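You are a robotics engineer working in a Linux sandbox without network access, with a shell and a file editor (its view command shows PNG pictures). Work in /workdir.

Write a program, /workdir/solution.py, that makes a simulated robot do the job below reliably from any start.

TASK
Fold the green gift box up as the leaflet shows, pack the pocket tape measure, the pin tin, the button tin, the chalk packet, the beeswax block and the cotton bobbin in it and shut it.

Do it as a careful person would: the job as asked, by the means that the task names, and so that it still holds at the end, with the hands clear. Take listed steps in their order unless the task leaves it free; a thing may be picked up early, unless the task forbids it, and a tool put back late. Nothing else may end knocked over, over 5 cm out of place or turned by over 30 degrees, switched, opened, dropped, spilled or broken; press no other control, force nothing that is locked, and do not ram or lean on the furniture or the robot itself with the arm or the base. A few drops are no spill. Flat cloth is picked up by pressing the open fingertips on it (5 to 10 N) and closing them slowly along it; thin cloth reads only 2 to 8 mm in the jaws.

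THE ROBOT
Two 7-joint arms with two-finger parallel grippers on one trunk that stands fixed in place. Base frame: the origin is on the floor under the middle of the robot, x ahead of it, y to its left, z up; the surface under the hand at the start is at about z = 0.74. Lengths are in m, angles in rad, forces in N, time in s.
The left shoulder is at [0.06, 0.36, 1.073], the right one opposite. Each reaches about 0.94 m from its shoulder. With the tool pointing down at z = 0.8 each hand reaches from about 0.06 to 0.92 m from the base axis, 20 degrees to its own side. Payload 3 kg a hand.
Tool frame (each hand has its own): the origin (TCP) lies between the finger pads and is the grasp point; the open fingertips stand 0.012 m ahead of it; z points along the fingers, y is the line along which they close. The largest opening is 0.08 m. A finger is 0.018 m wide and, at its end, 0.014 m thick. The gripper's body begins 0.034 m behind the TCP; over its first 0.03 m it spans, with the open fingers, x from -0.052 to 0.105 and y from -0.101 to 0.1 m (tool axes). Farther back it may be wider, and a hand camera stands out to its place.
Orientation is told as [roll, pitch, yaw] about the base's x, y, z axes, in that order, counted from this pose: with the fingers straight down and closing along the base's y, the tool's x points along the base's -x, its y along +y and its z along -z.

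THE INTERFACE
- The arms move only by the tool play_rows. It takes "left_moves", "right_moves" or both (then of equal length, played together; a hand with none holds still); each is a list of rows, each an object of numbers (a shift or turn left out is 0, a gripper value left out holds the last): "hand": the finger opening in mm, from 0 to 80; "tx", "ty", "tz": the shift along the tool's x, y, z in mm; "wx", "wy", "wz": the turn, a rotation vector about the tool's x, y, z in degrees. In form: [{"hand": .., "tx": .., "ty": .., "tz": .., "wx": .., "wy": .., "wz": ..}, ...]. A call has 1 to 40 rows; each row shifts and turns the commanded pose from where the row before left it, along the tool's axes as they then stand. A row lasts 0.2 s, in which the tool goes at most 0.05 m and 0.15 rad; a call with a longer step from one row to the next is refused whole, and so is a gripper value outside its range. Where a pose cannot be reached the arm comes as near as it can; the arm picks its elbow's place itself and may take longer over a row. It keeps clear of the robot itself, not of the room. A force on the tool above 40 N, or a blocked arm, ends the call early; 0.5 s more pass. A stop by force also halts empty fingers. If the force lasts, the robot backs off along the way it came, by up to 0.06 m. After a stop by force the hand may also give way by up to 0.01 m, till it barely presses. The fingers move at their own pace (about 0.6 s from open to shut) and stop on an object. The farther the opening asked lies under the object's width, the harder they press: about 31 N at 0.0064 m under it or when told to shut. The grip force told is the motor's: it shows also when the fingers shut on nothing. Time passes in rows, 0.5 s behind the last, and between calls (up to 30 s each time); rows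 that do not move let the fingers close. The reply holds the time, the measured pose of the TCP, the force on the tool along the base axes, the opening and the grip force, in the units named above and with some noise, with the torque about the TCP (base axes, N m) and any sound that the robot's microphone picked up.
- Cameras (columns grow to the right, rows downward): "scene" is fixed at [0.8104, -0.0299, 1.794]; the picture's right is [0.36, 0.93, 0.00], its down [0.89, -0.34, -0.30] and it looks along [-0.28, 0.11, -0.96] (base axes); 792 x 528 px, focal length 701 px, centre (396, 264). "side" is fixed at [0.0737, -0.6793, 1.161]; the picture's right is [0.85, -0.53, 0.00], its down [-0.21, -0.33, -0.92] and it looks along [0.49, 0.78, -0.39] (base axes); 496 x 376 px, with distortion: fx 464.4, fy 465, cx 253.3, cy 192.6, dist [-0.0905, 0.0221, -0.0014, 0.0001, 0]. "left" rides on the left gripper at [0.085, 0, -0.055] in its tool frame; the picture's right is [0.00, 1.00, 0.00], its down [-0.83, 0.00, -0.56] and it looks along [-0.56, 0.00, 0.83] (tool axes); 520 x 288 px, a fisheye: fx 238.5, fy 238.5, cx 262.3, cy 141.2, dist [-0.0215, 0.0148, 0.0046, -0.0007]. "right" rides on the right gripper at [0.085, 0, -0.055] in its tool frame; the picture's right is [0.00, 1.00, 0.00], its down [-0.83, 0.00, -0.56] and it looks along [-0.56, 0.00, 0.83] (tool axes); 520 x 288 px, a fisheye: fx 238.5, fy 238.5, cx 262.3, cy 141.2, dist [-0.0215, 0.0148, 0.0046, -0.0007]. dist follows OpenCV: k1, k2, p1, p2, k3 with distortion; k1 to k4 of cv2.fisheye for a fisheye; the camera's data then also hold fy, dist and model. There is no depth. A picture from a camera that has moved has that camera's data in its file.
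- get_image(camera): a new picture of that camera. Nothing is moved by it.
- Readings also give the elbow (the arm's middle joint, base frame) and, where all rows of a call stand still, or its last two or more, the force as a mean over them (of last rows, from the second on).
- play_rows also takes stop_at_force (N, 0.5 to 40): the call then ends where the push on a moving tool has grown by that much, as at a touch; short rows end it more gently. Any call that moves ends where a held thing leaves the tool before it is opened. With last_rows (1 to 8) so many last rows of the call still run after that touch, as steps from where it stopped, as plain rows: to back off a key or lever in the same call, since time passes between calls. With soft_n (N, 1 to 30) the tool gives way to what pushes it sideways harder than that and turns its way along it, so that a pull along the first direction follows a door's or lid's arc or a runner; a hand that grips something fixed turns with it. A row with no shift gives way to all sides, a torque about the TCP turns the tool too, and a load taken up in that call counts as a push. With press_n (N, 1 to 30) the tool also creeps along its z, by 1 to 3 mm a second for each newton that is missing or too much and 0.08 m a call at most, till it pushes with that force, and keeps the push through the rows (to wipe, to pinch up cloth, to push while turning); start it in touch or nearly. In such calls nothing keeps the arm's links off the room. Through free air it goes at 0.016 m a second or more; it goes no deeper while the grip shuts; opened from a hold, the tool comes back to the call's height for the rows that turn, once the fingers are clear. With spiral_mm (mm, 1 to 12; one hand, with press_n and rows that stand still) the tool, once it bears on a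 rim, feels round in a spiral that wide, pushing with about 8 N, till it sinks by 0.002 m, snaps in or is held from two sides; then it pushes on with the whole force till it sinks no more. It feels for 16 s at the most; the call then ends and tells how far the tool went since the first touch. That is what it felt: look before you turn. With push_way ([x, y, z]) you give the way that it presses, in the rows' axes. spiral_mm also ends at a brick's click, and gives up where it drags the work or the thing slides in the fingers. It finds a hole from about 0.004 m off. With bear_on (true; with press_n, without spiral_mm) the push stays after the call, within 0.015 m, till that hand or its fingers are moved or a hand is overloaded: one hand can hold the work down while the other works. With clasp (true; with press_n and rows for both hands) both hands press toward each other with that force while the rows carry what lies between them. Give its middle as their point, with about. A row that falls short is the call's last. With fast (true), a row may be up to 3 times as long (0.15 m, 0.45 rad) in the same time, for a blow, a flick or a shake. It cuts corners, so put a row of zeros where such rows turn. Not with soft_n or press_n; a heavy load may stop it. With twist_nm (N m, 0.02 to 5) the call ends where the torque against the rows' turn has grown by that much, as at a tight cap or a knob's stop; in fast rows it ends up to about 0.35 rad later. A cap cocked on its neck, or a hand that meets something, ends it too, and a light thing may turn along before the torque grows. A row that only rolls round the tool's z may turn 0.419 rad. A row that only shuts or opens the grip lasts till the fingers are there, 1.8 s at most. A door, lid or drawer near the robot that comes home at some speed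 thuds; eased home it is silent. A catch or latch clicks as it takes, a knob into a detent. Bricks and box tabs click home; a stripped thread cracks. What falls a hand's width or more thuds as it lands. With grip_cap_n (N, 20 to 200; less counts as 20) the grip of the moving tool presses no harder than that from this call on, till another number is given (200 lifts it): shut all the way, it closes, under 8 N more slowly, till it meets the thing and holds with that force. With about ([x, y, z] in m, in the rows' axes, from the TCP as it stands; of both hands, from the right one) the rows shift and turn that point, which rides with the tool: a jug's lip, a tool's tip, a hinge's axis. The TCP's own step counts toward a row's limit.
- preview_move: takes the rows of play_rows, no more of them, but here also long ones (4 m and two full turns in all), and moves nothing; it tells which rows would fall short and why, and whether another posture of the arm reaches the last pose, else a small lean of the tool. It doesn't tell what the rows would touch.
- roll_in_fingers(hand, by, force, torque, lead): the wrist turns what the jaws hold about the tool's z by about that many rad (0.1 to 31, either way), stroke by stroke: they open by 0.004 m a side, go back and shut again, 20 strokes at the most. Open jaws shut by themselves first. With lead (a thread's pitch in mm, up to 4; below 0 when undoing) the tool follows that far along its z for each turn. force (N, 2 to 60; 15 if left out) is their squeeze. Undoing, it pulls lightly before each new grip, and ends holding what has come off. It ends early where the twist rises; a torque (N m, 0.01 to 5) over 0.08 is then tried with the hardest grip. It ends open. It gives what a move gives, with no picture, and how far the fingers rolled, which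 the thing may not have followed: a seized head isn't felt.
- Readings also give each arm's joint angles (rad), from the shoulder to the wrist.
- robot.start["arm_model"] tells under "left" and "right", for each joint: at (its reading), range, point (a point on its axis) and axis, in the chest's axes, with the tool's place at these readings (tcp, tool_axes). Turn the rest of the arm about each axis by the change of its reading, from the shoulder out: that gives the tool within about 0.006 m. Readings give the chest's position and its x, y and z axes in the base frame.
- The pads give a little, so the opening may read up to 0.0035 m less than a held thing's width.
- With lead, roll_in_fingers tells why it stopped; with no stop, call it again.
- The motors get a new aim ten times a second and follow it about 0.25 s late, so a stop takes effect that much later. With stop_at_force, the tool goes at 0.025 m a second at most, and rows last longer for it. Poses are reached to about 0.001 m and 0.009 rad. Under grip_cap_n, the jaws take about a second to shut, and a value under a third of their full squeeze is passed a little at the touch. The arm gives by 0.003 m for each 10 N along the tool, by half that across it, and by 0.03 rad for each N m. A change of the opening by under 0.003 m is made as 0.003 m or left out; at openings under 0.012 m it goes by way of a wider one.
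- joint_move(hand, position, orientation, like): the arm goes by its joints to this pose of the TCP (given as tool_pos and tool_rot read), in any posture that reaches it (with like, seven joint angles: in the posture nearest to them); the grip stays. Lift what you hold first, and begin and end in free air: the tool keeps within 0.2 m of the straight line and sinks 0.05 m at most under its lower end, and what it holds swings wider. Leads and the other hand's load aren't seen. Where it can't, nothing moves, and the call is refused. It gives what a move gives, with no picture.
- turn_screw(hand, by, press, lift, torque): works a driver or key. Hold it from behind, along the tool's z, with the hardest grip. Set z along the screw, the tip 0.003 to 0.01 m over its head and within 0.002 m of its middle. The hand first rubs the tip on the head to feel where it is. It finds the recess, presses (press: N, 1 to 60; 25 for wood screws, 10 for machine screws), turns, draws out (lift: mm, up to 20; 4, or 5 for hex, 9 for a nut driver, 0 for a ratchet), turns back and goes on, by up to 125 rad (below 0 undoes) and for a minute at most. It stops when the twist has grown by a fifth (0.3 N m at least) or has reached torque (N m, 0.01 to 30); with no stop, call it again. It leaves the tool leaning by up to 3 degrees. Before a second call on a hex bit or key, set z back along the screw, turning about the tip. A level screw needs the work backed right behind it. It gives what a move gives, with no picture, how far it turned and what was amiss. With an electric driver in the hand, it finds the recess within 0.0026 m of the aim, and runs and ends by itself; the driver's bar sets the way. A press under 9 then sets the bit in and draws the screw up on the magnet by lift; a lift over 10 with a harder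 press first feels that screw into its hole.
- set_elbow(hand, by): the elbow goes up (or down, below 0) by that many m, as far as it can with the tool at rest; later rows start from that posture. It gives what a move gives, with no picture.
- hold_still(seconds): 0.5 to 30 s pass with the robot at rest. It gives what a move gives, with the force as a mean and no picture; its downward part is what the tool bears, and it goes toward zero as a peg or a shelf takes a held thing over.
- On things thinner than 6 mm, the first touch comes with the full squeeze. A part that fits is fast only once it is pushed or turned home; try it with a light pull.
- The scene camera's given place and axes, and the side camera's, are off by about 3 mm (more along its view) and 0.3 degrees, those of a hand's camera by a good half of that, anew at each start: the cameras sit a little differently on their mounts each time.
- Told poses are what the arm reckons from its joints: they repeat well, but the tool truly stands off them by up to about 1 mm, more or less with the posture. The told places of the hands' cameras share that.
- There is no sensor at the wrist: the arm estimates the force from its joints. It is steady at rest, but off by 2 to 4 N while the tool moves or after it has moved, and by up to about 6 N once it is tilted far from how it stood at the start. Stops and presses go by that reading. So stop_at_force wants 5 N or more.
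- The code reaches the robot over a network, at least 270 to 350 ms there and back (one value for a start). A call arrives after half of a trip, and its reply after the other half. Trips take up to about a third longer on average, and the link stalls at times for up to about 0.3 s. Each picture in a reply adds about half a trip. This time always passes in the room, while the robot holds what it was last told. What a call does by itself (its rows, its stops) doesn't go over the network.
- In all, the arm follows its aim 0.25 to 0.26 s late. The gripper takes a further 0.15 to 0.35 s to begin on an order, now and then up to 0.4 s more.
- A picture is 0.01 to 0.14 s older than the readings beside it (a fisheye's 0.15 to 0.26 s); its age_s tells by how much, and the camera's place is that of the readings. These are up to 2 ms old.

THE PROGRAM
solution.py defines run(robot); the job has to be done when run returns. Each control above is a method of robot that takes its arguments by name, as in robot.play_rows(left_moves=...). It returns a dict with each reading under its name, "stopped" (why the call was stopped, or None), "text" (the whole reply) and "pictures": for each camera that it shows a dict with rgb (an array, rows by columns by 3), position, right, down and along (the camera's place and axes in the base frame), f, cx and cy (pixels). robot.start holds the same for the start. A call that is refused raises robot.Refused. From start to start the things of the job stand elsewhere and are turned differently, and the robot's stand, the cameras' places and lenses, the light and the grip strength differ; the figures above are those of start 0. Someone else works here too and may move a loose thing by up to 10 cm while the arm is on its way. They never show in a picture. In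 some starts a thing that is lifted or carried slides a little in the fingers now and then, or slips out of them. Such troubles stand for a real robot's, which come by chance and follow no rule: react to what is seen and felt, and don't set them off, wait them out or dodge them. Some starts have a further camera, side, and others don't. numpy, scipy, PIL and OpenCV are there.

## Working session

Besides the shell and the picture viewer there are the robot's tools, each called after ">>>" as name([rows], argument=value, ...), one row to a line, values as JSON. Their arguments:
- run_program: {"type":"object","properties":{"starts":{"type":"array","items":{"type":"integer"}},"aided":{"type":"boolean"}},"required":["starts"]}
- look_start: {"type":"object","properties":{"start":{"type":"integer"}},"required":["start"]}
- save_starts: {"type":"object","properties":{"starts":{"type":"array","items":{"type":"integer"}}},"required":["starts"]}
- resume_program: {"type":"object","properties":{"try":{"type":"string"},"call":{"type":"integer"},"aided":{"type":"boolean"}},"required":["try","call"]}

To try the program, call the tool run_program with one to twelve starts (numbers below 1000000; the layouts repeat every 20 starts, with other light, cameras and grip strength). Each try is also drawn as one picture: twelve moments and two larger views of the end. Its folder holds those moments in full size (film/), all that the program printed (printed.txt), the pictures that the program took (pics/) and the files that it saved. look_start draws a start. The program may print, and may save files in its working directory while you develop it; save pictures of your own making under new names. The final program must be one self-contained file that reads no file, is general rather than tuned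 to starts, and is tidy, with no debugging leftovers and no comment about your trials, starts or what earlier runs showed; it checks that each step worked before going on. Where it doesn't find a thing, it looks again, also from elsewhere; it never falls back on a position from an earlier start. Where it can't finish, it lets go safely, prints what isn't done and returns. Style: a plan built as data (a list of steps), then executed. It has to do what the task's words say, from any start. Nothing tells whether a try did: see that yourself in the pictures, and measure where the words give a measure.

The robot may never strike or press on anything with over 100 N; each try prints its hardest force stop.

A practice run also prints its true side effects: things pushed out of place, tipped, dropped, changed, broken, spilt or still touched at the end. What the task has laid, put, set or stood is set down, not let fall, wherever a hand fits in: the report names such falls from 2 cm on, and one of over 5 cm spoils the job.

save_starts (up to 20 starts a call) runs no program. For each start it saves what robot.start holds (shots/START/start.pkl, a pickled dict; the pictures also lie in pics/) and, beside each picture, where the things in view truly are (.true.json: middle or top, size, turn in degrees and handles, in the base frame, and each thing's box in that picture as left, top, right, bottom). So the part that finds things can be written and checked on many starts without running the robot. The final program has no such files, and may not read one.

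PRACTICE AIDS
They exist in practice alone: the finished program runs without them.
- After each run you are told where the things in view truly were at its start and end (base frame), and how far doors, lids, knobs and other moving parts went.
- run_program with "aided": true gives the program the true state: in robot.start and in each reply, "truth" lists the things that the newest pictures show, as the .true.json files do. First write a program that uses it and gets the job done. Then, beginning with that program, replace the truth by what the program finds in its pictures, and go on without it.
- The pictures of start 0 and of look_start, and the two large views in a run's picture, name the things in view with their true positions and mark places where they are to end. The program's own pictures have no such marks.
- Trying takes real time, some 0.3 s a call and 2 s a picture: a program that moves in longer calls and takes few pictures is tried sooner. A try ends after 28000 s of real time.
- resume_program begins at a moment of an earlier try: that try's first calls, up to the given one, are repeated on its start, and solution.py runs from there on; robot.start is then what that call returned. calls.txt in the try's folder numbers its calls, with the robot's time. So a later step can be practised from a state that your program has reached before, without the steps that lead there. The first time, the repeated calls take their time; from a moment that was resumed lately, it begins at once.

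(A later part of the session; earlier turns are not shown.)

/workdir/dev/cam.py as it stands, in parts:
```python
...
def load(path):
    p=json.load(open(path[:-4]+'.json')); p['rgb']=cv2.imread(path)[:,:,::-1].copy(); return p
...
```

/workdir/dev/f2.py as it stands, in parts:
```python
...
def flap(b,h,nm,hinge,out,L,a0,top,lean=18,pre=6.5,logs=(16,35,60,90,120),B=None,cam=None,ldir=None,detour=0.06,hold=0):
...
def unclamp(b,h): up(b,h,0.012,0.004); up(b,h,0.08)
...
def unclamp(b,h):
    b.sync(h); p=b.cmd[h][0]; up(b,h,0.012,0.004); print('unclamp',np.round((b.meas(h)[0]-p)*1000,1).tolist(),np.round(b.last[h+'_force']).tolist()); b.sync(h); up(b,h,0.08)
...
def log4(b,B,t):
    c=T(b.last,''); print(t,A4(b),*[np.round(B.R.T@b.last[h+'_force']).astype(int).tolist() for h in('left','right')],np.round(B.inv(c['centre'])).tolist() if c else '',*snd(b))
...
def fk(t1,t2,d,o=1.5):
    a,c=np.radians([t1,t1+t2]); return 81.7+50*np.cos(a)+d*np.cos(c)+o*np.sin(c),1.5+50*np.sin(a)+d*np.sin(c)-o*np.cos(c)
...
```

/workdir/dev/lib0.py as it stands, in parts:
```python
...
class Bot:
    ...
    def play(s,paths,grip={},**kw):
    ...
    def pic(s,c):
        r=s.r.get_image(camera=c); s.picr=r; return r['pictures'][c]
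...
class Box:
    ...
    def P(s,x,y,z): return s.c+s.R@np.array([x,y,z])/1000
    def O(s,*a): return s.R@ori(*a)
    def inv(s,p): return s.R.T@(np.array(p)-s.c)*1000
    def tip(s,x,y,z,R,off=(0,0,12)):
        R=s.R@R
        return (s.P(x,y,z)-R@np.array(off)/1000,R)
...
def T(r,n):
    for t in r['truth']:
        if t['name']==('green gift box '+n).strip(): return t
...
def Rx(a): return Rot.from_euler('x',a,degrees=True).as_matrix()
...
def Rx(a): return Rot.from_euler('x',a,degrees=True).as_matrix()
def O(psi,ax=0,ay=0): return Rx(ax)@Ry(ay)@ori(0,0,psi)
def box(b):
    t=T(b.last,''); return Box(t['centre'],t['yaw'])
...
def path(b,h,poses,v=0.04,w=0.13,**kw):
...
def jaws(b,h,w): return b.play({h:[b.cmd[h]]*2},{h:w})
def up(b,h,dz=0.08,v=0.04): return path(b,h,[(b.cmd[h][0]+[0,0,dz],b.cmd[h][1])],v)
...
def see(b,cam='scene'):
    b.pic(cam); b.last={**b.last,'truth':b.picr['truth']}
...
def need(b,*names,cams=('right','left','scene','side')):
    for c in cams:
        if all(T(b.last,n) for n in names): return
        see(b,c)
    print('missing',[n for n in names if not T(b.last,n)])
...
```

```bash
cd /workdir; ls runs/050_start11 runs/050_start11/film runs/050_start11/pics | head -60; cat runs/050_start11/printed.txt; cat tmp/v.py tmp/f.py; cat dev/geo.py; cat dev/cam.py
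```

```text
runs/050_start11:
calls.txt
film
film.png
pics
printed.txt
solution.py

runs/050_start11/film:
00_422s.png
01_422s.png
02_425s.png
03_425s.png
04_450s.png
05_450s.png
06_473s.png
07_473s.png
08_479s.png
09_479s.png
10_479s.png
11_479s.png

runs/050_start11/pics:
228_scene.json
228_scene.png
250_side.json
250_side.png
251_scene.json
251_scene.png
0 B-1 L0 f108 w72 s89 [0, 3, 0] [0, -1, 17] [0.0, 0.0, 2.0]
5 B2 L4 f103 w72 s89 [1, 8, 1] [0, -1, 16] [-0.0, -1.0, 1.0]
15 B7 L10 f92 s89 s89 [1, 6, 2] [-2, 0, 17] [-0.0, -2.0, 1.0]
30 B13 L21 f82 s89 s89 [0, 4, 1] [-3, -1, 18] [-0.0, -2.0, 1.0]
50 B26 L32 f81 s89 s89 [2, 1, 0] [-3, -2, 19] [-0.0, -2.0, 2.0]
70 B27 L41 f85 s89 s89 [-1, -1, 1] [-1, -1, 17] [1.0, -1.0, 2.0]
90 e82 e84 s89 s89 [1, 0, 1] [-1, -1, 18] [1.0, -1.0, 1.0]
rest B5 L11 f80 s89 s89 [-1, -1, 0] [-1, -1, 18] [1.0, -1.0, 1.0]
by B5 L11 f80 s89 s89 [-2, 0, 0] [-2, -1, 18] [0.0, 0.0, 1.0]
[ 17.  19. 138.] B-1 L42 f80 s89 s89 [-1, 11, 7] [-1, -1, 17] [-0.0, -1.0, 1.0]
[ 60  32 135] B18 L72 f80 s89 s89 [-1, 0, 0] [-1, -2, 17] [-0.0, -1.0, 1.0]
[ 75  38 135] e82 e84 s89 s89 [-1, 0, -1] [-1, -2, 17] [-0.0, -1.0, 1.0]
[ 85  43 135] e82 e84 s89 s89 [2, 1, -1] [-2, -2, 18] [-0.0, -1.0, 1.0]
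[ 90  48 135] e82 e84 s89 s89 [1, 1, -1] [-1, -2, 17] [-0.0, -1.0, 1.0]
[ 91  55 135] e82 e84 s89 s89 [-1, -1, -1] [-1, -2, 17] [-0.0, -1.0, 1.0]
[ 91  62 135] e82 e84 s89 s89 [1, 0, 0] [-1, -2, 17] [-0.0, -1.0, 1.0]
[ 91  69 135] e82 e84 s89 s89 [1, 1, 0] [-1, -2, 17] [-0.0, -1.0, 1.0]
import sys,glob,cv2,numpy as np
run=sorted(glob.glob('/workdir/runs/%s*'%sys.argv[1]))[-1]
fs=sorted(glob.glob(run+'/pics/*.png'))
sel=sys.argv[2:]
if len(sel)==1 and sel[0].startswith('-'): fs=fs[int(sel[0]):]
elif sel: fs=[f for f in fs if any(s in f.split('/')[-1] for s in sel)]
ims=[]
for f in fs:
    im=cv2.imread(f); s=760/im.shape[1]; im=cv2.resize(im,None,fx=s,fy=s,interpolation=cv2.INTER_CUBIC); im=(255*(im/255.)**0.75).astype(np.uint8)
    cv2.putText(im,f.split('/')[-1][:-4],(5,20),0,0.6,(0,0,255),2); ims.append(im)
rows=[]
for i in range(0,len(ims),2):
    p=ims[i:i+2]; H=max(x.shape[0] for x in p); r=np.zeros((H,1520,3),np.uint8)
    for k,x in enumerate(p): r[:x.shape[0],k*760:k*760+760]=x[:,:760]
    rows.append(r)
cv2.imwrite('/workdir/tmp/a.jpg',np.vstack(rows))
import sys,glob,cv2,numpy as np
run=sorted(glob.glob('/workdir/runs/%s*'%sys.argv[1]))[-1]
fs=sorted(glob.glob(run+'/film/*.png')); ims=[]
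for k in sys.argv[2:]:
    im=cv2.imread(fs[int(k)]); im=cv2.resize(im,(760,int(im.shape[0]*760/im.shape[1]))); cv2.putText(im,fs[int(k)].split('/')[-1][:-4],(5,20),0,0.6,(0,0,255),2); ims.append(im)
if len(ims)%2: ims.append(ims[0]*0)
cv2.imwrite('/workdir/tmp/a.jpg',np.vstack([np.hstack(ims[i:i+2]) for i in range(0,len(ims),2)]))
"""offline geometry: panels of the blank, sample points of the hand (mm)"""
import numpy as np
from scipy.spatial.transform import Rotation as Rot
def mirror(P): return [(-x,y) for x,y in P]
SIDE=[(91.5,-78.4),(141.5,-78.4),(141.5,78.4),(91.5,78.4)]
FE=[(94.5,-78.4),(94.5,-138),(130,-138),(140,-120),(140,-78.4)]
BE=[(94.5,78.4),(94.5,135),(130,135),(140,117),(140,78.4)]
WING=[(87.2,137),(110,146),(124,165),(129,187),(129,262),(113,278),(87.2,278)]
PAN={ # name: parent, hinge point, axis, outline
 'floor':(None,(0,0),(1,0),[(-91.5,-81.6),(91.5,-81.6),(91.5,81.6),(-91.5,81.6)]),
 'RS':('floor',(91.5,0),(0,-1),SIDE),'LS':('floor',(-91.5,0),(0,1),mirror(SIDE)),
 'RFE':('RS',(0,-78.4),(-1,0),FE),'LFE':('LS',(0,-78.4),(-1,0),mirror(FE)),
 'RBE':('RS',(0,78.4),(1,0),BE),'LBE':('LS',(0,78.4),(1,0),mirror(BE)),
 'FW':('floor',(0,-81.6),(-1,0),[(-92,-81.6),(92,-81.6),(92,-131.5),(-92,-131.5)]),
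 'WT':('FW',(0,-131.5),(-1,0),[(-88,-131.5),(88,-131.5),(88,-138.2),(-88,-138.2)]),
 'IW':('WT',(0,-138.2),(-1,0),[(-88,-138.2),(88,-138.2),(86,-187),(-86,-187)]),
 'BW':('floor',(0,81.7),(1,0),[(-92,81.7),(92,81.7),(92,131.7),(-92,131.7)]),
 'LID':('BW',(0,131.7),(1,0),[(-87.2,131.7),(87.2,131.7),(87.2,284.5),(-87.2,284.5)]),
 'RW':('LID',(87.2,0),(0,-1),WING),'LW':('LID',(-87.2,0),(0,1),mirror(WING)),
 'FL':('LID',(0,284.5),(1,0),[(-81,284.5),(81,284.5),(81,308),(71,326),(-71,326),(-81,308)])}
def frames(A):
    F={}
    for n,(par,p,ax,_) in PAN.items():
        R=Rot.from_rotvec(np.radians(A.get(n,0))*np.array([*ax,0.])).as_matrix(); p=np.array([*p,1.5]); t=p-R@p
        F[n]=(R,t) if par is None else (F[par][0]@R,F[par][0]@t+F[par][1])
    return F
def polydist(P,X):
    P=np.array(P,float); Q=np.roll(P,-1,0); V=Q-P; D=X[:,None]-P
    u=np.clip((D*V).sum(-1)/(V*V).sum(-1),0,1); d=np.linalg.norm(D-u[...,None]*V,axis=-1).min(1)
    cr=V[:,0]*D[...,1]-V[:,1]*D[...,0]; ins=(cr>=0).all(1)|(cr<=0).all(1)
    return np.where(ins,0,d)
def frus(z0,z1,a,b,step=5):
    o=[]
    for t in np.linspace(0,1,int(abs(z1-z0)/step)+2):
        x0,x1,y0,y1=np.array(a)*(1-t)+np.array(b)*t
        xs=np.linspace(x0,x1,int(abs(x1-x0)/step)+2); ys=np.linspace(y0,y1,int(abs(y1-y0)/step)+2)
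        X,Y=np.meshgrid(xs,ys); m=np.ones(X.shape,bool)
        if 0<t<1: m[1:-1,1:-1]=False
        o.append(np.c_[X[m],Y[m],np.full(m.sum(),z0+(z1-z0)*t)])
    return np.vstack(o)
BODY={'body':frus(-34,-100,(-20,20,-100,100),(-32,32,-101,101)),'black':frus(-44,-85,(-52,-25,-20,20),(-52,-25,-20,20)),
      'cam':np.vstack([frus(-46,-78,(72,105,-20,20),(72,105,-20,20)),np.linspace((30,0,-92),(85,0,-68),15)]),'wrist':frus(-100,-250,(-45,45,-45,45),(-45,45,-45,45),10)}
def hand(w):
    o=dict(BODY)
    for s,n in((1,'f+'),(-1,'f-')):
        o[n]=np.vstack([frus(12,-10,(-9,9,s*w/2,s*(w/2+14)),(-9,9,s*w/2,s*(w/2+14)),3),frus(-10,-34,(-9,9,s*w/2,s*(w/2+14)),(-10.5,10.5,s*w/2,s*(w/2+26)),3)])
    return o
def clear(A,p,R,w,lim=8):
    """p (mm), R in the box frame -> near pairs"""
    F=frames(A); o=[]
    for k,X in hand(w).items():
        X=X@R.T+p
        if X[:,2].min()<lim: o.append((k,'table',round(X[:,2].min(),1)))
        for n,(Rp,t) in F.items():
            L=(X-t)@Rp; m=abs(L[:,2]-1.5)<lim+2
            if m.any():
                d=np.hypot(polydist(PAN[n][3],L[m,:2]),L[m,2]-1.5).min()-1.5
                if d<lim: o.append((k,n,round(d,1)))
    return [(a,b,float(c)) for a,b,c in o]
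def handgap(p1,R1,w1,p2,R2,w2):
    from scipy.spatial import cKDTree
    H2={k:cKDTree(X@R2.T+p2) for k,X in hand(w2).items()}
    return min((round(float(t.query(X[::2]@R1.T+p1)[0].min())),k,l) for k,X in hand(w1).items() for l,t in H2.items())
import cv2,numpy as np,json
def load(path):
    p=json.load(open(path[:-4]+'.json')); p['rgb']=cv2.imread(path)[:,:,::-1].copy(); return p
def project(p,X):
    X=np.asarray(X,float); d=X-np.asarray(p['position'])
    x,y,z=d@np.asarray(p['right']),d@np.asarray(p['down']),d@np.asarray(p['along'])
    fy=p.get('fy',p['f'])
    if p.get('model')=='fisheye':
        r=np.hypot(x,y)+1e-12; t=np.arctan2(r,z); k=p['dist']; t2=t*t
        td=t*(1+t2*(k[0]+t2*(k[1]+t2*(k[2]+t2*k[3]))))
        td=np.where(t>1.5,9,td)
        u,v=x/r*td,y/r*td
    else:
        u,v=x/z,y/z
        if 'dist' in p:
            k1,k2,p1,p2,k3=p['dist']; r2=u*u+v*v; s=1+r2*(k1+r2*(k2+r2*k3))
            u,v=u*s+2*p1*u*v+p2*(r2+2*u*u),v*s+p1*(r2+2*v*v)+2*p2*u*v
    return np.stack([p['f']*u+p['cx'],fy*v+p['cy']],-1)
def ortho(p,c,yaw,xr,yr,res,z):
    # picture's right = +X box, up = +Y box
    xs=np.arange(xr[0],xr[1],res); ys=np.arange(yr[1],yr[0],-res)
    X,Y=np.meshgrid(xs,ys); ca,sa=np.cos(yaw),np.sin(yaw)
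    W=np.stack([c[0]+ca*X-sa*Y,c[1]+sa*X+ca*Y,np.full_like(X,z)],-1)
    uv=project(p,W).astype(np.float32)
    return cv2.remap(p['rgb'],uv[...,0],uv[...,1],cv2.INTER_CUBIC)
```

View /workdir/start0/pics/000_scene.png

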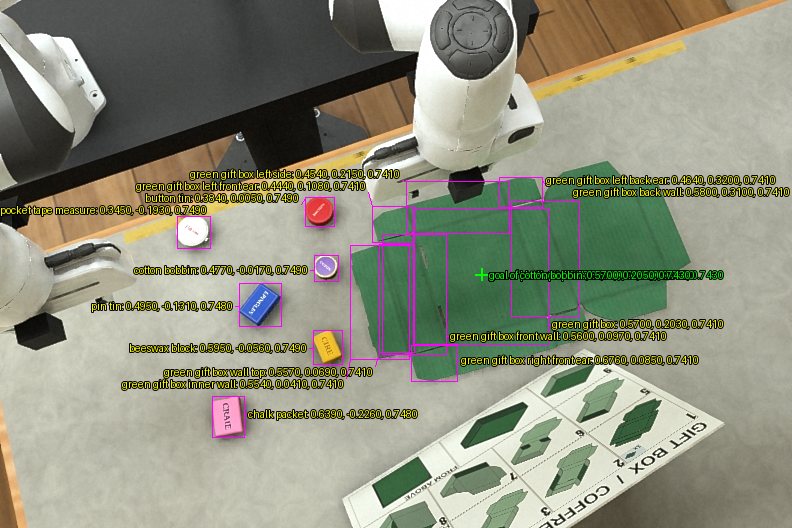

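```bash
cd /workdir; cat > dev/e33.py <<'E'
def run(robot):
    b=Bot(robot); see(b,'scene'); B=box(b); h='left'
    path(b,'left',[(B.P(100,300,130),O(-90))])
    flap(b,'left','right lid wing',(87.2,230),(1,0),41.8,72,162,hold=5,detour=0,lean=0,logs=(120,145))
    path(b,'left',[(B.P(100,230,130),O(-90))])
    flap(b,'left','left lid wing',(-87.2,230),(-1,0),41.8,72,162,hold=5,detour=0,lean=0,logs=(120,145))
    path(b,'left',[(B.P(-60,300,130),O(-90)),(B.P(0,340,130),O(0))])
    flap(b,'left','lid flap',(0,284.5),(0,1),41.5,78,173,hold=5,detour=0,cam=(-1,0),ldir=(1,0),lean=0,logs=(120,145,160))
    b.last=b.r.hold_still(seconds=5); see(b,'left'); log4(b,B,'end'); b.pic('side')
E
cat dev/lib0.py dev/f2.py dev/e33.py > solution.py
```

```text
(no output)
```

>>> resume_program(try="047_start11", call=176, aided=true)

```text
start 11: the program ran to its end; ended at 500 s after 29 calls; force stops 0; side effects: gift box roll is still touched; picture: runs/051_start11/film.png
truly, at the start (base frame, m): green gift box middle [0.501, 0.095, 0.741], turned 2.0 degrees; pocket tape measure middle [0.587, -0.342, 0.749], turned -22.0 degrees; green gift box inside top [0.501, 0.097, 0.743], turned 2.0 degrees; pin tin middle [0.53, -0.19, 0.748], turned 149.0 degrees; button tin middle [0.464, -0.265, 0.749], turned -102.0 degrees; chalk packet middle [0.452, -0.161, 0.748], turned 87.0 degrees; beeswax block middle [0.666, -0.098, 0.749], turned 93.0 degrees; cotton bobbin middle [0.708, -0.276, 0.749], turned 39.0 degrees; green gift box right back ear middle [0.614, 0.205, 0.741], turned to 0.0 degrees (shut 90.0, open 0.0); green gift box right side middle [0.618, 0.099, 0.741], turned to 0.0 degrees (shut 90.0, open 0.0); green gift box back wall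 middle [0.497, 0.202, 0.741], turned to -0.0 degrees (shut 90.0, open 0.0); green gift box right lid wing middle [0.6, 0.31, 0.741], turned to 0.0 degrees (shut 90.0, open 0.0); green gift box right front ear middle [0.621, -0.008, 0.741], turned to -0.0 degrees (shut 90.0, open 0.0); green gift box lid middle [0.494, 0.304, 0.741], turned to 0.0 degrees (shut 90.0, open 0.0); green gift box front wall middle [0.504, -0.011, 0.741], turned to -0.0 degrees (shut 90.0, open 0.0); green gift box wall top middle [0.505, -0.04, 0.741], turned to -0.0 degrees (shut 90.0, open 0.0)
truly, at the end (base frame, m): green gift box middle [0.514, 0.099, 0.742], turned 2.0 degrees; pocket tape measure middle [0.587, -0.342, 0.749], turned -22.0 degrees; green gift box inside top [0.514, 0.101, 0.743], turned 2.0 degrees; pin tin middle [0.53, -0.19, 0.748], turned 149.0 degrees; button tin middle [0.464, -0.265, 0.749], turned -102.0 degrees; chalk packet middle [0.452, -0.161, 0.748], turned 87.0 degrees; beeswax block middle [0.666, -0.098, 0.749], turned 93.0 degrees; cotton bobbin middle [0.708, -0.276, 0.749], turned 39.0 degrees; green gift box wall top middle [0.517, 0.02, 0.792], turned to 85.5 degrees (shut 90.0, open 0.0); green gift box inner wall middle [0.517, 0.024, 0.767], turned to 93.7 degrees (shut 90.0, open 0.0); green gift box front wall middle [0.517, 0.017, 0.767], turned to 89.5 degrees (shut 90.0, open 0.0); green gift box right front ear middle [0.58, 0.023, 0.767], turned to 89.6 degrees (shut 90.0, open 0.0); green gift box lid flap middle [0.502, 0.379, 0.762], turned to 100.7 degrees (shut 90.0, open 0.0); green gift box left side middle [0.422, 0.095, 0.767], turned to 89.3 degrees (shut 90.0, open 0.0); green gift box right side middle [0.606, 0.103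, 0.767], turned to 89.2 degrees (shut 90.0, open 0.0); green gift box lid middle [0.505, 0.307, 0.741], turned to 0.0 degrees (shut 90.0, open 0.0)
truly, parts that move: green gift box right back ear turns from 90 (shut) to 0 (open) degrees: 0 at the start, 0 to 0 on the way, 0 at the end; green gift box right side turns from 90 (shut) to 0 (open) degrees: 0 at the start, 0 to 89.2 on the way, 89.2 at the end; green gift box back wall turns from 90 (shut) to 0 (open) degrees: -0 at the start, -0 to -0 on the way, -0 at the end; green gift box right lid wing turns from 90 (shut) to 0 (open) degrees: 0 at the start, 0 to 158.5 on the way, 93.4 at the end; green gift box right front ear turns from 90 (shut) to 0 (open) degrees: -0 at the start, -0 to 89.6 on the way, 89.6 at the end; green gift box lid turns from 90 (shut) to 0 (open) degrees: 0 at the start, 0 to 0.1 on the way, 0 at the end; green gift box front wall turns from 90 (shut) to 0 (open) degrees: -0 at the start, -0 to 89.9 on the way, 89.5 at the end; green gift box wall top turns from 90 (shut) to 0 (open) degrees: -0 at the start, -0 to 85.5 on the way, 85.5 at the end
right lid wing [120 a114 z33 F1,1 b0,1,2] [145 a138 z24 F0,4 b0,1,2] [162 a158 z15 F-2,4 b0,1,2] =85 RW=158 IW=94 FW=90 RFE=90 FL=80 LS=89 REST box[513, 99, 742]y2t0 WT=86 IW=94 FW=90 RFE=90 RW=94 LS=89 RS=89 FL=80
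left lid wing [120 a118 z33 F3,3 b-1,1,2] [145 a142 z25 F2,3 b-1,1,2] [162 a158 z16 F1,3 b-1,1,2] =86 LW=158 IW=94 FW=90 RFE=90 FL=80 LS=89 REST box[514, 99, 742]y2t0 WT=86 IW=94 FW=90 RFE=90 LW=93 LS=89 RS=89 FL=80
lid flap [120 a117 z33 F1,-2 b0,1,2] [145 a141 z24 F2,1 b0,1,2] [160 a156 z17 F1,1 b0,1,2] [173 a170 z9 F-0,1 b0,1,2] =86 FL=170 IW=94 FW=90 RFE=90 RW=93 LW=93 REST box[514, 99, 742]y2t0 WT=86 IW=94 FW=90 RFE=90 FL=101 LS=89 RS=89
end B-1 L0 f101 s89 s89 [1, -1, 0] [0, 0, 17] [1.0, -0.0, 2.0]
```

```bash
cd /workdir; tail -2 runs/051_start11/calls.txt; cat >> dev/f2.py <<'E'
def lq(B,y,z,ln,s=0,x=0):
    """left hand, camera +Y, leaning ln toward +Y; the point s up the finger's -Y face is at (y,z)"""
    return (*B.tip(x,y,z,Rx(-ln)@O(-90),(-9,0,12-s)),0)
def log5(b,B,t):
    if not T(b.last,'lid'): need(b,'lid','',cams=('scene','side','right'))
    log4(b,B,t)
E
cat > dev/e34.py <<'E'
def run(robot):
    b=Bot(robot); see(b,'scene'); B=box(b); h='left'
    path(b,h,[lq(B,310,90,0),lq(B,300,6,0)])
    path(b,h,[lq(B,290,-0.5,0),lq(B,283,-0.5,0),lq(B,282.5,0.7,0)],v=0.002); log5(b,B,0)
    def at(a,s=1.5):
        r=np.interp(a,[0,6,32],[200.8,199.5,199]); return lq(B,81.7+r*np.cos(np.radians(a)),2+r*np.sin(np.radians(a)),np.interp(a,[2,15,32],[0,28,55]),s)
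    cur=0
    for t in (5,15,32):
        path(b,h,[at(a) for a in np.linspace(cur,t,int((t-cur)/(0.7 if t<7 else 2))+2)[1:]]); cur=t; log5(b,B,t)
    for s in (8,16,28):
        path(b,h,[at(32,s)],v=0.004); log5(b,B,f's{s}')
    for t1,t2,d,ln in ((30,30,125,50),(45,33,127,40),(60,36,129,30),(75,40,131,25),(88,45,133,20)):
        path(b,h,[lq(B,*fk(t1,t2,d),ln)],v=0.008); log5(b,B,(t1,t2,d))
    b.pic('side')
E
cat dev/lib0.py dev/f2.py dev/e34.py > solution.py
```

```text
204 499.6 s get_image
205 500.1 s get_image
```

>>> resume_program(try="051_start11", call=205, aided=true)

```text
start 11: the program ran to its end; ended at 534 s after 24 calls; force stops 1, the hardest at 40 N; side effects: gift box roll is still touched; picture: runs/052_start11/film.png
truly, at the start (base frame, m): green gift box middle [0.501, 0.095, 0.741], turned 2.0 degrees; pocket tape measure middle [0.587, -0.342, 0.749], turned -22.0 degrees; green gift box inside top [0.501, 0.097, 0.743], turned 2.0 degrees; pin tin middle [0.53, -0.19, 0.748], turned 149.0 degrees; button tin middle [0.464, -0.265, 0.749], turned -102.0 degrees; chalk packet middle [0.452, -0.161, 0.748], turned 87.0 degrees; beeswax block middle [0.666, -0.098, 0.749], turned 93.0 degrees; cotton bobbin middle [0.708, -0.276, 0.749], turned 39.0 degrees; green gift box right back ear middle [0.614, 0.205, 0.741], turned to 0.0 degrees (shut 90.0, open 0.0); green gift box right side middle [0.618, 0.099, 0.741], turned to 0.0 degrees (shut 90.0, open 0.0); green gift box back wall middle [0.497, 0.202, 0.741], turned to -0.0 degrees (shut 90.0, open 0.0); green gift box right lid wing middle [0.6, 0.31, 0.741], turned to 0.0 degrees (shut 90.0, open 0.0); green gift box right front ear middle [0.621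, -0.008, 0.741], turned to -0.0 degrees (shut 90.0, open 0.0); green gift box lid middle [0.494, 0.304, 0.741], turned to 0.0 degrees (shut 90.0, open 0.0); green gift box front wall middle [0.504, -0.011, 0.741], turned to -0.0 degrees (shut 90.0, open 0.0); green gift box wall top middle [0.505, -0.04, 0.741], turned to -0.0 degrees (shut 90.0, open 0.0)
truly, at the end (base frame, m): green gift box middle [0.514, 0.096, 0.742], turned 2.0 degrees; pocket tape measure middle [0.587, -0.342, 0.749], turned -22.0 degrees; green gift box inside top [0.514, 0.098, 0.743], turned 2.0 degrees; pin tin middle [0.53, -0.19, 0.748], turned 149.0 degrees; button tin middle [0.464, -0.265, 0.749], turned -102.0 degrees; chalk packet middle [0.452, -0.161, 0.748], turned 87.0 degrees; beeswax block middle [0.666, -0.098, 0.749], turned 93.0 degrees; cotton bobbin middle [0.708, -0.276, 0.749], turned 39.0 degrees; green gift box wall top middle [0.518, 0.017, 0.792], turned to 85.5 degrees (shut 90.0, open 0.0); green gift box inner wall middle [0.517, 0.021, 0.767], turned to 93.6 degrees (shut 90.0, open 0.0); green gift box front wall middle [0.518, 0.014, 0.767], turned to 89.4 degrees (shut 90.0, open 0.0); green gift box right front ear middle [0.58, 0.02, 0.767], turned to 89.6 degrees (shut 90.0, open 0.0); green gift box left side middle [0.422, 0.092, 0.767], turned to 89.3 degrees (shut 90.0, open 0.0); green gift box right side middle [0.606, 0.1, 0.767], turned to 89.2 degrees (shut 90.0, open 0.0); green gift box right back ear middle [0.575, 0.181, 0.767], turned to 82.4 degrees (shut 90.0, open 0.0); green gift box left back ear middle [0.447, 0.174, 0.767], turned to 84.1 degrees (shut 90.0, open 0.0)
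truly, parts that move: green gift box right back ear turns from 90 (shut) to 0 (open) degrees: 0 at the start, 0 to 82.4 on the way, 82.4 at the end; green gift box right side turns from 90 (shut) to 0 (open) degrees: 0 at the start, 0 to 89.2 on the way, 89.2 at the end; green gift box back wall turns from 90 (shut) to 0 (open) degrees: -0 at the start, -0 to -0 on the way, -0 at the end; green gift box right lid wing turns from 90 (shut) to 0 (open) degrees: 0 at the start, 0 to 158.5 on the way, 93.4 at the end; green gift box right front ear turns from 90 (shut) to 0 (open) degrees: -0 at the start, -0 to 89.6 on the way, 89.6 at the end; green gift box lid turns from 90 (shut) to 0 (open) degrees: 0 at the start, 0 to 0.1 on the way, 0 at the end; green gift box front wall turns from 90 (shut) to 0 (open) degrees: -0 at the start, -0 to 89.9 on the way, 89.4 at the end; green gift box wall top turns from 90 (shut) to 0 (open) degrees: -0 at the start, -0 to 85.5 on the way, 85.5 at the end
!! ['stopped in row 10 (left hand): the force on the tool passed its limit at 40 N (the readings are from after the stop); the commanded pose is now the measured one']
0 B-1 L0 f101 w93 w93 [0, -2, 0] [1, 1, 0] [0.0, 0.0, 2.0]
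5 B-1 L0 f101 w93 w93 [-1, -2, -1] [1, 0, 2] [-0.0, -3.0, 2.0]
15 B-1 L0 f101 w93 s89 [0, 0, -1] [1, 1, 2] [-0.0, -3.0, 2.0]
32 B-1 L0 f101 s89 s89 [-1, 0, -1] [1, 1, 2] [-0.0, -3.0, 2.0]
s8 B-1 L0 f101 s89 s89 [-1, 0, -1] [1, 1, 2] [-0.0, -3.0, 2.0]
s16 B-1 L0 f101 w93 s89 [0, -1, -2] [1, 1, 2] [-0.0, -3.0, 2.0]
s28 B-1 L0 f101 w93 w93 [-1, 0, 0] [1, 1, 2] [-0.0, -3.0, 2.0]
(30, 30, 125) B-1 L0 f101 s89 s89 [-2, 0, -2] [0, 1, 2] [-0.0, -3.0, 2.0]
(45, 33, 127) B-1 L0 e82 s89 s89 [1, 0, -1] [0, 1, 2] [-0.0, -3.0, 2.0]
missing ['lid']
(60, 36, 129) e82 e84 s89 s89 [0, 1, 1] [-1, 0, 3] [-0.0, -3.0, 2.0]
missing ['lid']
(75, 40, 131) e82 e84 s89 s89 [0, 1, 0] [-1, 1, 3] [-0.0, -3.0, 2.0]
missing ['lid']
(88, 45, 133) e82 e84 s89 s89 [-1, 0, -1] [0, 1, 3] [-0.0, -3.0, 2.0]
```

```bash
cd /workdir; tail -25 runs/052_start11/calls.txt | head -8 | cut -c1-200; ls runs/052_start11/film; python3 tmp/f.py 052 0 2 3 4
```

```text
205 500.1 s get_image
206 500.6 s get_image
207 504.7 s play_rows
208 507.6 s play_rows
209 510.0 s play_rows
210 512.0 s play_rows
211 514.6 s play_rows
212 515.8 s play_rows
00_422s.png
01_444s.png
02_444s.png
03_469s.png
04_499s.png
05_501s.png
06_501s.png
07_526s.png
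08_529s.png
09_533s.png
10_533s.png
11_534s.png
```

View /workdir/tmp/a.jpg

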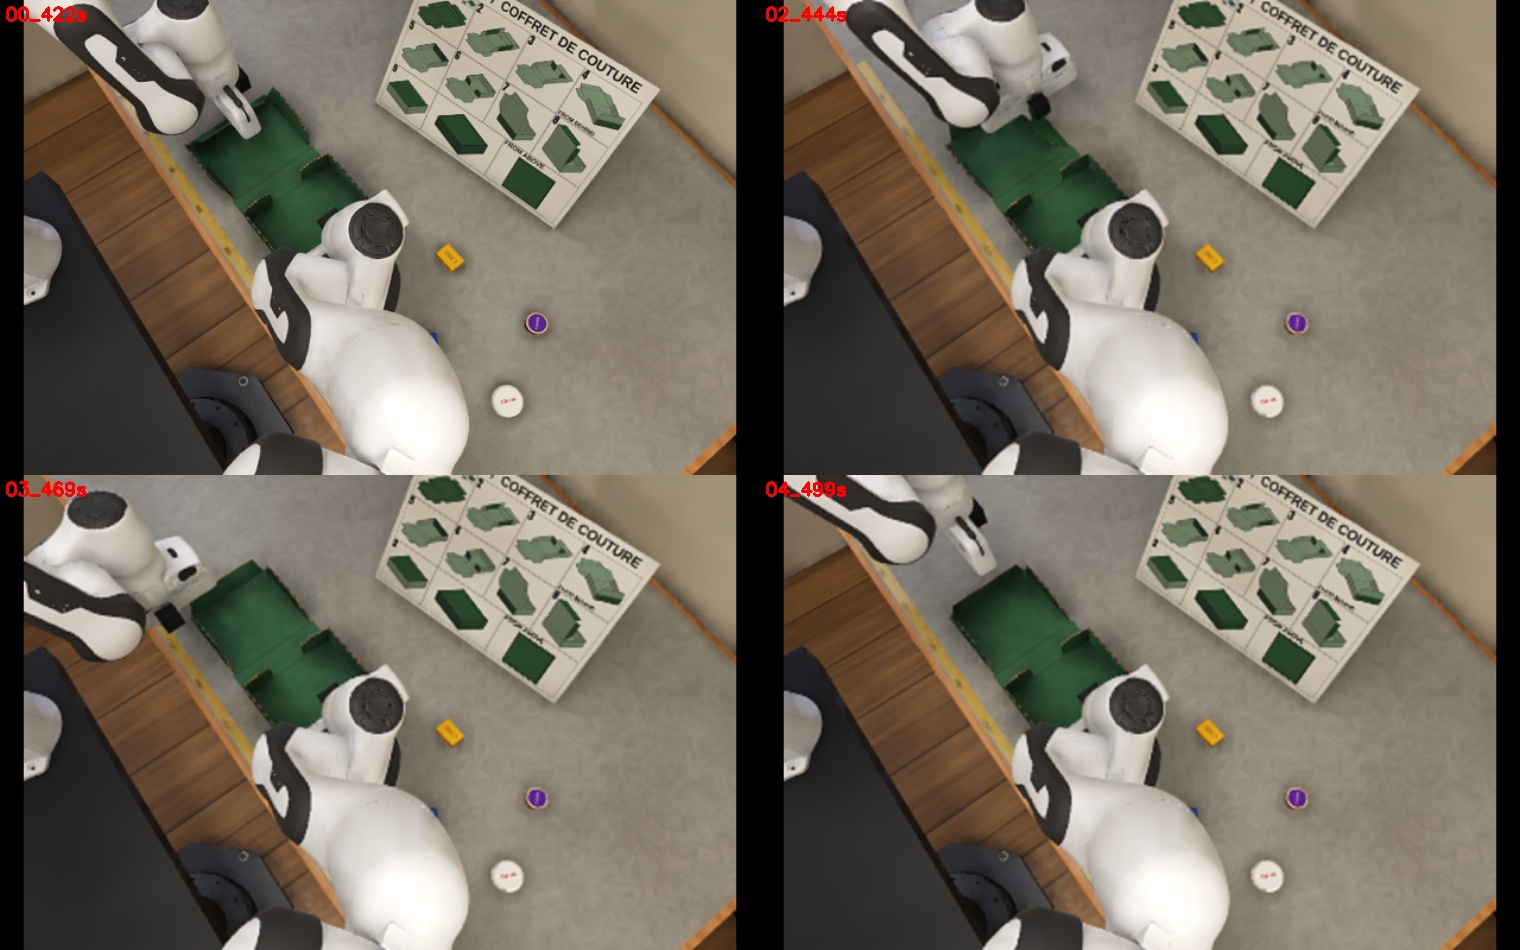

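```bash
cd /workdir; sed -i 's/path(b,h,\[lq(B,290,-0.5,0),lq(B,283,-0.5,0),lq(B,282.5,0.7,0)\],v=0.002); log5(b,B,0)/path(b,h,[lq(B,291,0.8,0)],v=0.002); show(b,B,"pre",(h,)); path(b,h,[lq(B,285,0.8,0)],v=0.001); show(b,B,"285",(h,)); path(b,h,[lq(B,283,0.8,0)],v=0.001); log5(b,B,0)/' dev/e34.py; sed -i 's/cur=t; log5(b,B,t)$/cur=t; log5(b,B,t)\n        if ang(b.last,"lid")<0.5 and t>10: return/' dev/e34.py; cat dev/lib0.py dev/f2.py dev/e34.py > solution.py; cat dev/e34.py | head -12
```

```text
def run(robot):
    b=Bot(robot); see(b,'scene'); B=box(b); h='left'
    path(b,h,[lq(B,310,90,0),lq(B,300,6,0)])
    path(b,h,[lq(B,291,0.8,0)],v=0.002); show(b,B,"pre",(h,)); path(b,h,[lq(B,285,0.8,0)],v=0.001); show(b,B,"285",(h,)); path(b,h,[lq(B,283,0.8,0)],v=0.001); log5(b,B,0)
    def at(a,s=1.5):
        r=np.interp(a,[0,6,32],[200.8,199.5,199]); return lq(B,81.7+r*np.cos(np.radians(a)),2+r*np.sin(np.radians(a)),np.interp(a,[2,15,32],[0,28,55]),s)
    cur=0
    for t in (5,15,32):
        path(b,h,[at(a) for a in np.linspace(cur,t,int((t-cur)/(0.7 if t<7 else 2))+2)[1:]]); cur=t; log5(b,B,t)
        if ang(b.last,"lid")<0.5 and t>10: return
    for s in (8,16,28):
        path(b,h,[at(32,s)],v=0.004); log5(b,B,f's{s}')
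```

>>> resume_program(try="051_start11", call=205, aided=true)

```text
start 11: the program ran to its end; ended at 533 s after 17 calls; force stops 0; side effects: gift box roll is still touched; gift box lid is still touched; gift box flap is still touched; picture: runs/053_start11/film.png
truly, at the start (base frame, m): green gift box middle [0.501, 0.095, 0.741], turned 2.0 degrees; pocket tape measure middle [0.587, -0.342, 0.749], turned -22.0 degrees; green gift box inside top [0.501, 0.097, 0.743], turned 2.0 degrees; pin tin middle [0.53, -0.19, 0.748], turned 149.0 degrees; button tin middle [0.464, -0.265, 0.749], turned -102.0 degrees; chalk packet middle [0.452, -0.161, 0.748], turned 87.0 degrees; beeswax block middle [0.666, -0.098, 0.749], turned 93.0 degrees; cotton bobbin middle [0.708, -0.276, 0.749], turned 39.0 degrees; green gift box right back ear middle [0.614, 0.205, 0.741], turned to 0.0 degrees (shut 90.0, open 0.0); green gift box right side middle [0.618, 0.099, 0.741], turned to 0.0 degrees (shut 90.0, open 0.0); green gift box back wall middle [0.497, 0.202, 0.741], turned to -0.0 degrees (shut 90.0, open 0.0); green gift box right lid wing middle [0.6, 0.31, 0.741], turned to 0.0 degrees (shut 90.0, open 0.0); green gift box right front ear middle [0.621, -0.008, 0.741], turned to -0.0 degrees (shut 90.0, open 0.0); green gift box lid middle [0.494, 0.304, 0.741], turned to 0.0 degrees (shut 90.0, open 0.0); green gift box front wall middle [0.504, -0.011, 0.741], turned to -0.0 degrees (shut 90.0, open 0.0); green gift box wall top middle [0.505, -0.04, 0.741], turned to -0.0 degrees (shut 90.0, open 0.0)
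truly, at the end (base frame, m): green gift box middle [0.514, 0.098, 0.743], turned 3.0 degrees; pocket tape measure middle [0.587, -0.342, 0.749], turned -22.0 degrees; green gift box inside top [0.514, 0.1, 0.745], turned 3.0 degrees; pin tin middle [0.53, -0.19, 0.748], turned 149.0 degrees; button tin middle [0.464, -0.265, 0.749], turned -102.0 degrees; chalk packet middle [0.452, -0.161, 0.748], turned 87.0 degrees; beeswax block middle [0.666, -0.098, 0.749], turned 93.0 degrees; cotton bobbin middle [0.708, -0.276, 0.749], turned 39.0 degrees; green gift box wall top middle [0.518, 0.019, 0.792], turned to 85.6 degrees (shut 90.0, open 0.0); green gift box inner wall middle [0.517, 0.023, 0.767], turned to 93.5 degrees (shut 90.0, open 0.0); green gift box front wall middle [0.518, 0.016, 0.767], turned to 90.5 degrees (shut 90.0, open 0.0); green gift box lid flap middle [0.516, 0.063, 0.892], turned to 100.8 degrees (shut 90.0, open 0.0); green gift box lid middle [0.513, 0.127, 0.852], turned to 40.3 degrees (shut 90.0, open 0.0); green gift box right front ear middle [0.58, 0.022, 0.767], turned to 90.1 degrees (shut 90.0, open 0.0); green gift box right lid wing middle [0.599, 0.114, 0.841], turned to 93.4 degrees (shut 90.0, open 0.0); green gift box left lid wing middle [0.428, 0.107, 0.841], turned to 93.3 degrees (shut 90.0, open 0.0)
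truly, parts that move: green gift box right back ear turns from 90 (shut) to 0 (open) degrees: 0 at the start, 0 to 0 on the way, 0 at the end; green gift box right side turns from 90 (shut) to 0 (open) degrees: 0 at the start, 0 to 89.2 on the way, 89.2 at the end; green gift box back wall turns from 90 (shut) to 0 (open) degrees: -0 at the start, -0 to -0 on the way, -0 at the end; green gift box right lid wing turns from 90 (shut) to 0 (open) degrees: 0 at the start, 0 to 93.4 on the way, 93.4 at the end; green gift box right front ear turns from 90 (shut) to 0 (open) degrees: -0 at the start, -0 to 90.2 on the way, 90.1 at the end; green gift box lid turns from 90 (shut) to 0 (open) degrees: 0 at the start, 0 to 40.3 on the way, 40.3 at the end; green gift box front wall turns from 90 (shut) to 0 (open) degrees: -0 at the start, -0 to 90.5 on the way, 90.5 at the end; green gift box wall top turns from 90 (shut) to 0 (open) degrees: -0 at the start, -0 to 85.6 on the way, 85.6 at the end
pre L[-0.4,300.5,12.9]F[0,-1,1]w0 box[514, 99, 742]y2t0 WT=86 FL=101 IW=94 FW=90 RFE=90 RW=93 LW=93 
285 L[0.3,294.6,12.7]F[0,0,0]w0 box[514, 99, 742]y2t0 WT=86 FL=101 IW=94 FW=90 RFE=90 RW=93 LW=93 
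0 B1 L0 f101 w93 w93 [-1, 5, 0] [0, 0, 18] [0.0, 0.0, 2.0]
5 B2 L4 f101 w93 w93 [0, 7, 1] [-1, -1, 18] [-0.0, -1.0, 1.0]
15 B10 L8 f101 w93 w93 [0, -1, -2] [-1, -1, 17] [-0.0, -2.0, 2.0]
32 B27 L13 f101 w93 w93 [-1, 1, -3] [-2, -6, 18] [-0.0, -1.0, 4.0]
s8 B25 L13 f101 w93 w93 [-2, 3, -2] [-3, -3, 18] [-0.0, -1.0, 3.0]
s16 B24 L12 f101 w93 w93 [-1, 2, -2] [-3, -3, 18] [-0.0, -1.0, 2.0]
s28 B26 L12 f101 w93 w93 [-2, 2, -2] [-3, -3, 18] [-0.0, -1.0, 3.0]
(30, 30, 125) B45 L13 f101 w93 w93 [-1, 2, -2] [-1, -3, 18] [-0.0, -1.0, 4.0]
(45, 33, 127) B61 L12 f101 w93 w93 [0, 2, -1] [0, -3, 18] [-0.0, -1.0, 3.0]
(60, 36, 129) B78 L11 f101 w93 w93 [-1, 0, -1] [1, -1, 18] [-0.0, -1.0, 2.0]
(75, 40, 131) B91 L18 f101 w93 w93 [1, 0, -1] [1, -1, 16] [-0.0, -1.0, 2.0]
(88, 45, 133) B92 L40 f101 w93 w93 [0, 2, 0] [0, -2, 17] [-0.0, -1.0, 3.0]
```

```bash
cd /workdir; tail -6 runs/053_start11/calls.txt; cat > tmp/pack.py <<'E'
import numpy as np,sys
from scipy.optimize import minimize
# name, (width across the jaws, other size), round
IT=[('tape',50,50,1),('pin',38,56,0),('button',45,45,1),('chalk',40,52,0),('wax',30,44,0),('bobbin',36,36,1)]
A=np.radians(np.arange(0,360,7.5)); D=np.c_[np.cos(A),np.sin(A)]
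def sup(c,a,u,v,rnd):
    e=np.array([np.cos(a),np.sin(a)]); f=np.array([-e[1],e[0]])
    return D@c+(u/2 if rnd else abs(D@e)*u/2+abs(D@f)*v/2)
def gap(s,t): return (-(s+np.roll(t,len(A)//2))).max()
iX,iY,iXm,iYm=0,12,24,36
def cl(x,flip):
    o=[];S=[]
    for i,(n,u,v,r) in enumerate(IT):
        if flip[i]: u,v=v,u
        c=x[3*i:3*i+2]; a=x[3*i+2]/40; s=sup(c,a,u,v,r); e=np.array([np.cos(a),np.sin(a)])
        o+=[80-s[iX]+2,80-s[iXm]+2,72-s[iY],62-s[iYm]]
        F=[sup(c+k*e*(u/2+2.5+7),a,14,18,0) for k in(1,-1)]
        root=sup(c,a,u+5+48,21,0); o+=[90-root[iX],90-root[iXm],76-root[iY],72-root[iYm]]
        body=sup(c,a,202,60,0); o.append((LIM-body[iY])/2)
        for t in S: o+=[gap(s,t)]+[gap(f,t)+1 for f in F]
        S.append(s)
    return np.array(o)
LIM=float(sys.argv[1]); rng=np.random.default_rng(0); res=[]
import time; t0=time.time()
while time.time()-t0<100:
    flip=rng.integers(0,2,6)*np.array([0,1,0,1,1,0]); x=np.c_[rng.uniform(-55,55,6),rng.uniform(-40,40,6),rng.uniform(-1.2,1.2,6)*40].ravel()
    r=minimize(lambda z:-z[-1],np.r_[x,-20],jac=lambda z:np.r_[np.zeros(18),-1],constraints={'type':'ineq','fun':lambda z:cl(z[:-1],flip)-z[-1]},method='SLSQP',options={'maxiter':60})
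    res.append((cl(r.x[:-1],flip).min(),flip,r.x[:-1]))
res.sort(key=lambda t:-t[0]); print(len(res))
for m,f,x in res[:4]: print(round(m,1),f,[(int(a),int(b),int(np.degrees(c/40))) for a,b,c in x.reshape(6,3)])
E
(python3 tmp/pack.py 105 > tmp/p1.txt &) ; python3 tmp/pack.py 130; sleep 3; cat tmp/p1.txt
```

```text
217 523.8 s play_rows
218 526.0 s play_rows
219 528.2 s play_rows
220 530.4 s play_rows
221 532.6 s play_rows
222 532.9 s get_image
50
3.5 [0 0 0 1 1 0] [(53, 9, -73), (-45, -21, -42), (18, 46, 12), (21, -38, 0), (-9, 13, -32), (-41, 48, 1)]
2.7 [0 0 0 0 1 0] [(-36, 5, 26), (43, 35, 37), (-9, -36, 11), (46, -26, -52), (-37, 50, 11), (7, 16, -74)]
2.5 [0 1 0 1 1 0] [(-16, -34, 30), (-49, 3, 60), (56, 20, 65), (41, -26, -41), (-27, 54, 0), (8, 22, 41)]
1.6 [0 0 0 1 1 0] [(-55, 19, -68), (-21, -28, 14), (45, 6, -43), (35, 50, 0), (31, -32, -37), (-25, 52, -3)]
51
2.8 [0 1 0 0 1 0] [(-54, -18, 117), (31, 45, 9), (-17, 15, -33), (16, -29, 14), (56, -14, -64), (-41, 51, 5)]
1.9 [0 0 0 0 1 0] [(-37, 4, 25), (41, 37, 20), (-10, -37, 11), (47, -27, -50), (-39, 55, 0), (6, 13, -39)]
1.5 [0 0 0 1 1 0] [(-31, 35, -1), (-47, -27, 45), (56, -22, 63), (35, 44, -14), (14, 4, 7), (9, -36, -35)]
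1.4 [0 0 0 1 1 0] [(47, 5, -49), (-47, -27, -44), (18, 48, 6), (34, -40, 0), (-16, 16, -15), (-44, 52, 0)]
```

```bash
cd /workdir; python3 - <<'E'
import json
t=json.load(open('shots/11/pics/000_scene.true.json'))
t=t if isinstance(t,list) else t.get('things',t)
for x in t:
    if 'gift box ' not in x['name'] or 'inside' in x['name']: print({k:v for k,v in x.items() if k not in('box',)})
E
```

```text
{'name': 'green gift box', 'centre': [0.501, 0.095, 0.741], 'size': [0.183, 0.163, 0.003], 'yaw': 2.0, 'tilt': 0, 'foot_top_z': [0.74, 0.743]}
{'name': 'pocket tape measure', 'centre': [0.587, -0.342, 0.749], 'size': [0.05, 0.05, 0.018], 'yaw': -22.0, 'tilt': 0, 'foot_top_z': [0.74, 0.758]}
{'name': 'green gift box inside', 'top': [0.501, 0.097, 0.743], 'size': [0.156, 0.126], 'yaw': 2.0}
{'name': 'pin tin', 'centre': [0.53, -0.19, 0.748], 'size': [0.056, 0.038, 0.017], 'yaw': 149.0, 'tilt': 0, 'foot_top_z': [0.74, 0.757]}
{'name': 'button tin', 'centre': [0.464, -0.265, 0.749], 'size': [0.045, 0.045, 0.018], 'yaw': -102.0, 'tilt': 0, 'foot_top_z': [0.74, 0.758]}
{'name': 'chalk packet', 'centre': [0.452, -0.161, 0.748], 'size': [0.052, 0.04, 0.016], 'yaw': 87.0, 'tilt': 0, 'foot_top_z': [0.74, 0.756]}
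{'name': 'beeswax block', 'centre': [0.666, -0.098, 0.749], 'size': [0.044, 0.03, 0.018], 'yaw': 93.0, 'tilt': 0, 'foot_top_z': [0.74, 0.758]}
{'name': 'cotton bobbin', 'centre': [0.708, -0.276, 0.749], 'size': [0.036, 0.036, 0.019], 'yaw': 39.0, 'tilt': 0, 'foot_top_z': [0.74, 0.759]}
```

```bash
cd /workdir; cat >> dev/f2.py <<'E'
ITEMS=[('pocket tape measure',50,18,(-53,-31),90,-18),('pin tin',38,17,(-59,35),90,-18),('button tin',45,18,(55,-33),90,18),('chalk packet',40,16,(58,36),90,18),('beeswax block',30,18,(-1,40),90,0),('cotton bobbin',36,19,(2,-22),0,0)]
def TI(b,n):
    for c in (None,'scene','right','side'):
        if c: see(b,c)
        for t in b.last['truth']:
            if t['name']==n: return t
def pack(b,n,w,H,goal,psi,nudge):
    h='right'; t=TI(b,n); c=np.array(t['centre']); a=(t['yaw']+45)%180-45 if t['size'][0]!=t['size'][1] else psi
    R=O(a); zt=H-11+12
    P=lambda z:np.array([c[0],c[1],0.74+z/1000])
    path(b,h,[(P(130),R,min(80,w+24)),(P(zt+25),R)]); path(b,h,[(P(zt),R)],v=0.01)
    b.play({h:[(*b.cmd[h],0)]*7},grip_cap_n=20); g=b.last[h+'_grip_width']*1000; f0=b.last[h+'_force'][2]
    path(b,h,[(P(130),R)],v=0.025); need(b,''); B=box(b); R=B.R@O(psi); x=goal[0]-nudge; y=goal[1]
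    path(b,h,[(B.P(x,y,130),R),(B.P(x,y,zt+20),R)],v=0.03); path(b,h,[(B.P(x,y,zt+3.5),R)],v=0.005); f=b.last[h+'_force']
    jaws(b,h,g+7); path(b,h,[(B.P(x,y,zt+22),R)],v=0.01)
    if nudge:
        s=np.sign(nudge); d=s*(w/2+14)
        path(b,h,[(B.P(x-d-5*s,y,zt+22),R,0)],v=0.008); path(b,h,[(B.P(x-d-5*s,y,23),R),(B.P(goal[0]-d,y,23),R),(B.P(goal[0]-d-4*s,y,23),R)],v=0.006)
    up(b,h,0.11); t=TI(b,n); need(b,''); print(n,round(g,1),np.round(f).tolist(),np.round(box(b).inv(t['centre'])).tolist(),t['yaw'],t['tilt'],np.round(B.inv(T(b.last,'')['centre'])).tolist())
E
cat > dev/e35.py <<'E'
def run(robot):
    b=Bot(robot); see(b,'scene'); B=box(b); h='left'
    b.last=b.r.hold_still(seconds=5)
    path(b,h,[lq(B,*fk(t1,t2,d),ln) for t1,t2,d,ln in ((75,14,135,30),(60,10,135,40),(45,5,135,50))],v=0.012); log5(b,B,'rel')
    path(b,h,[lq(B,270,110,50),lq(B,340,200,20)]); b.last=b.r.hold_still(seconds=3); log5(b,B,'rest')
    unclamp(b,'right'); log5(b,B,'free')
    for it in ITEMS: pack(b,*it)
    b.pic('right'); b.pic('side'); log5(b,B,'end')
E
cat dev/lib0.py dev/f2.py dev/e35.py > solution.py
```

```text
(no output)
```

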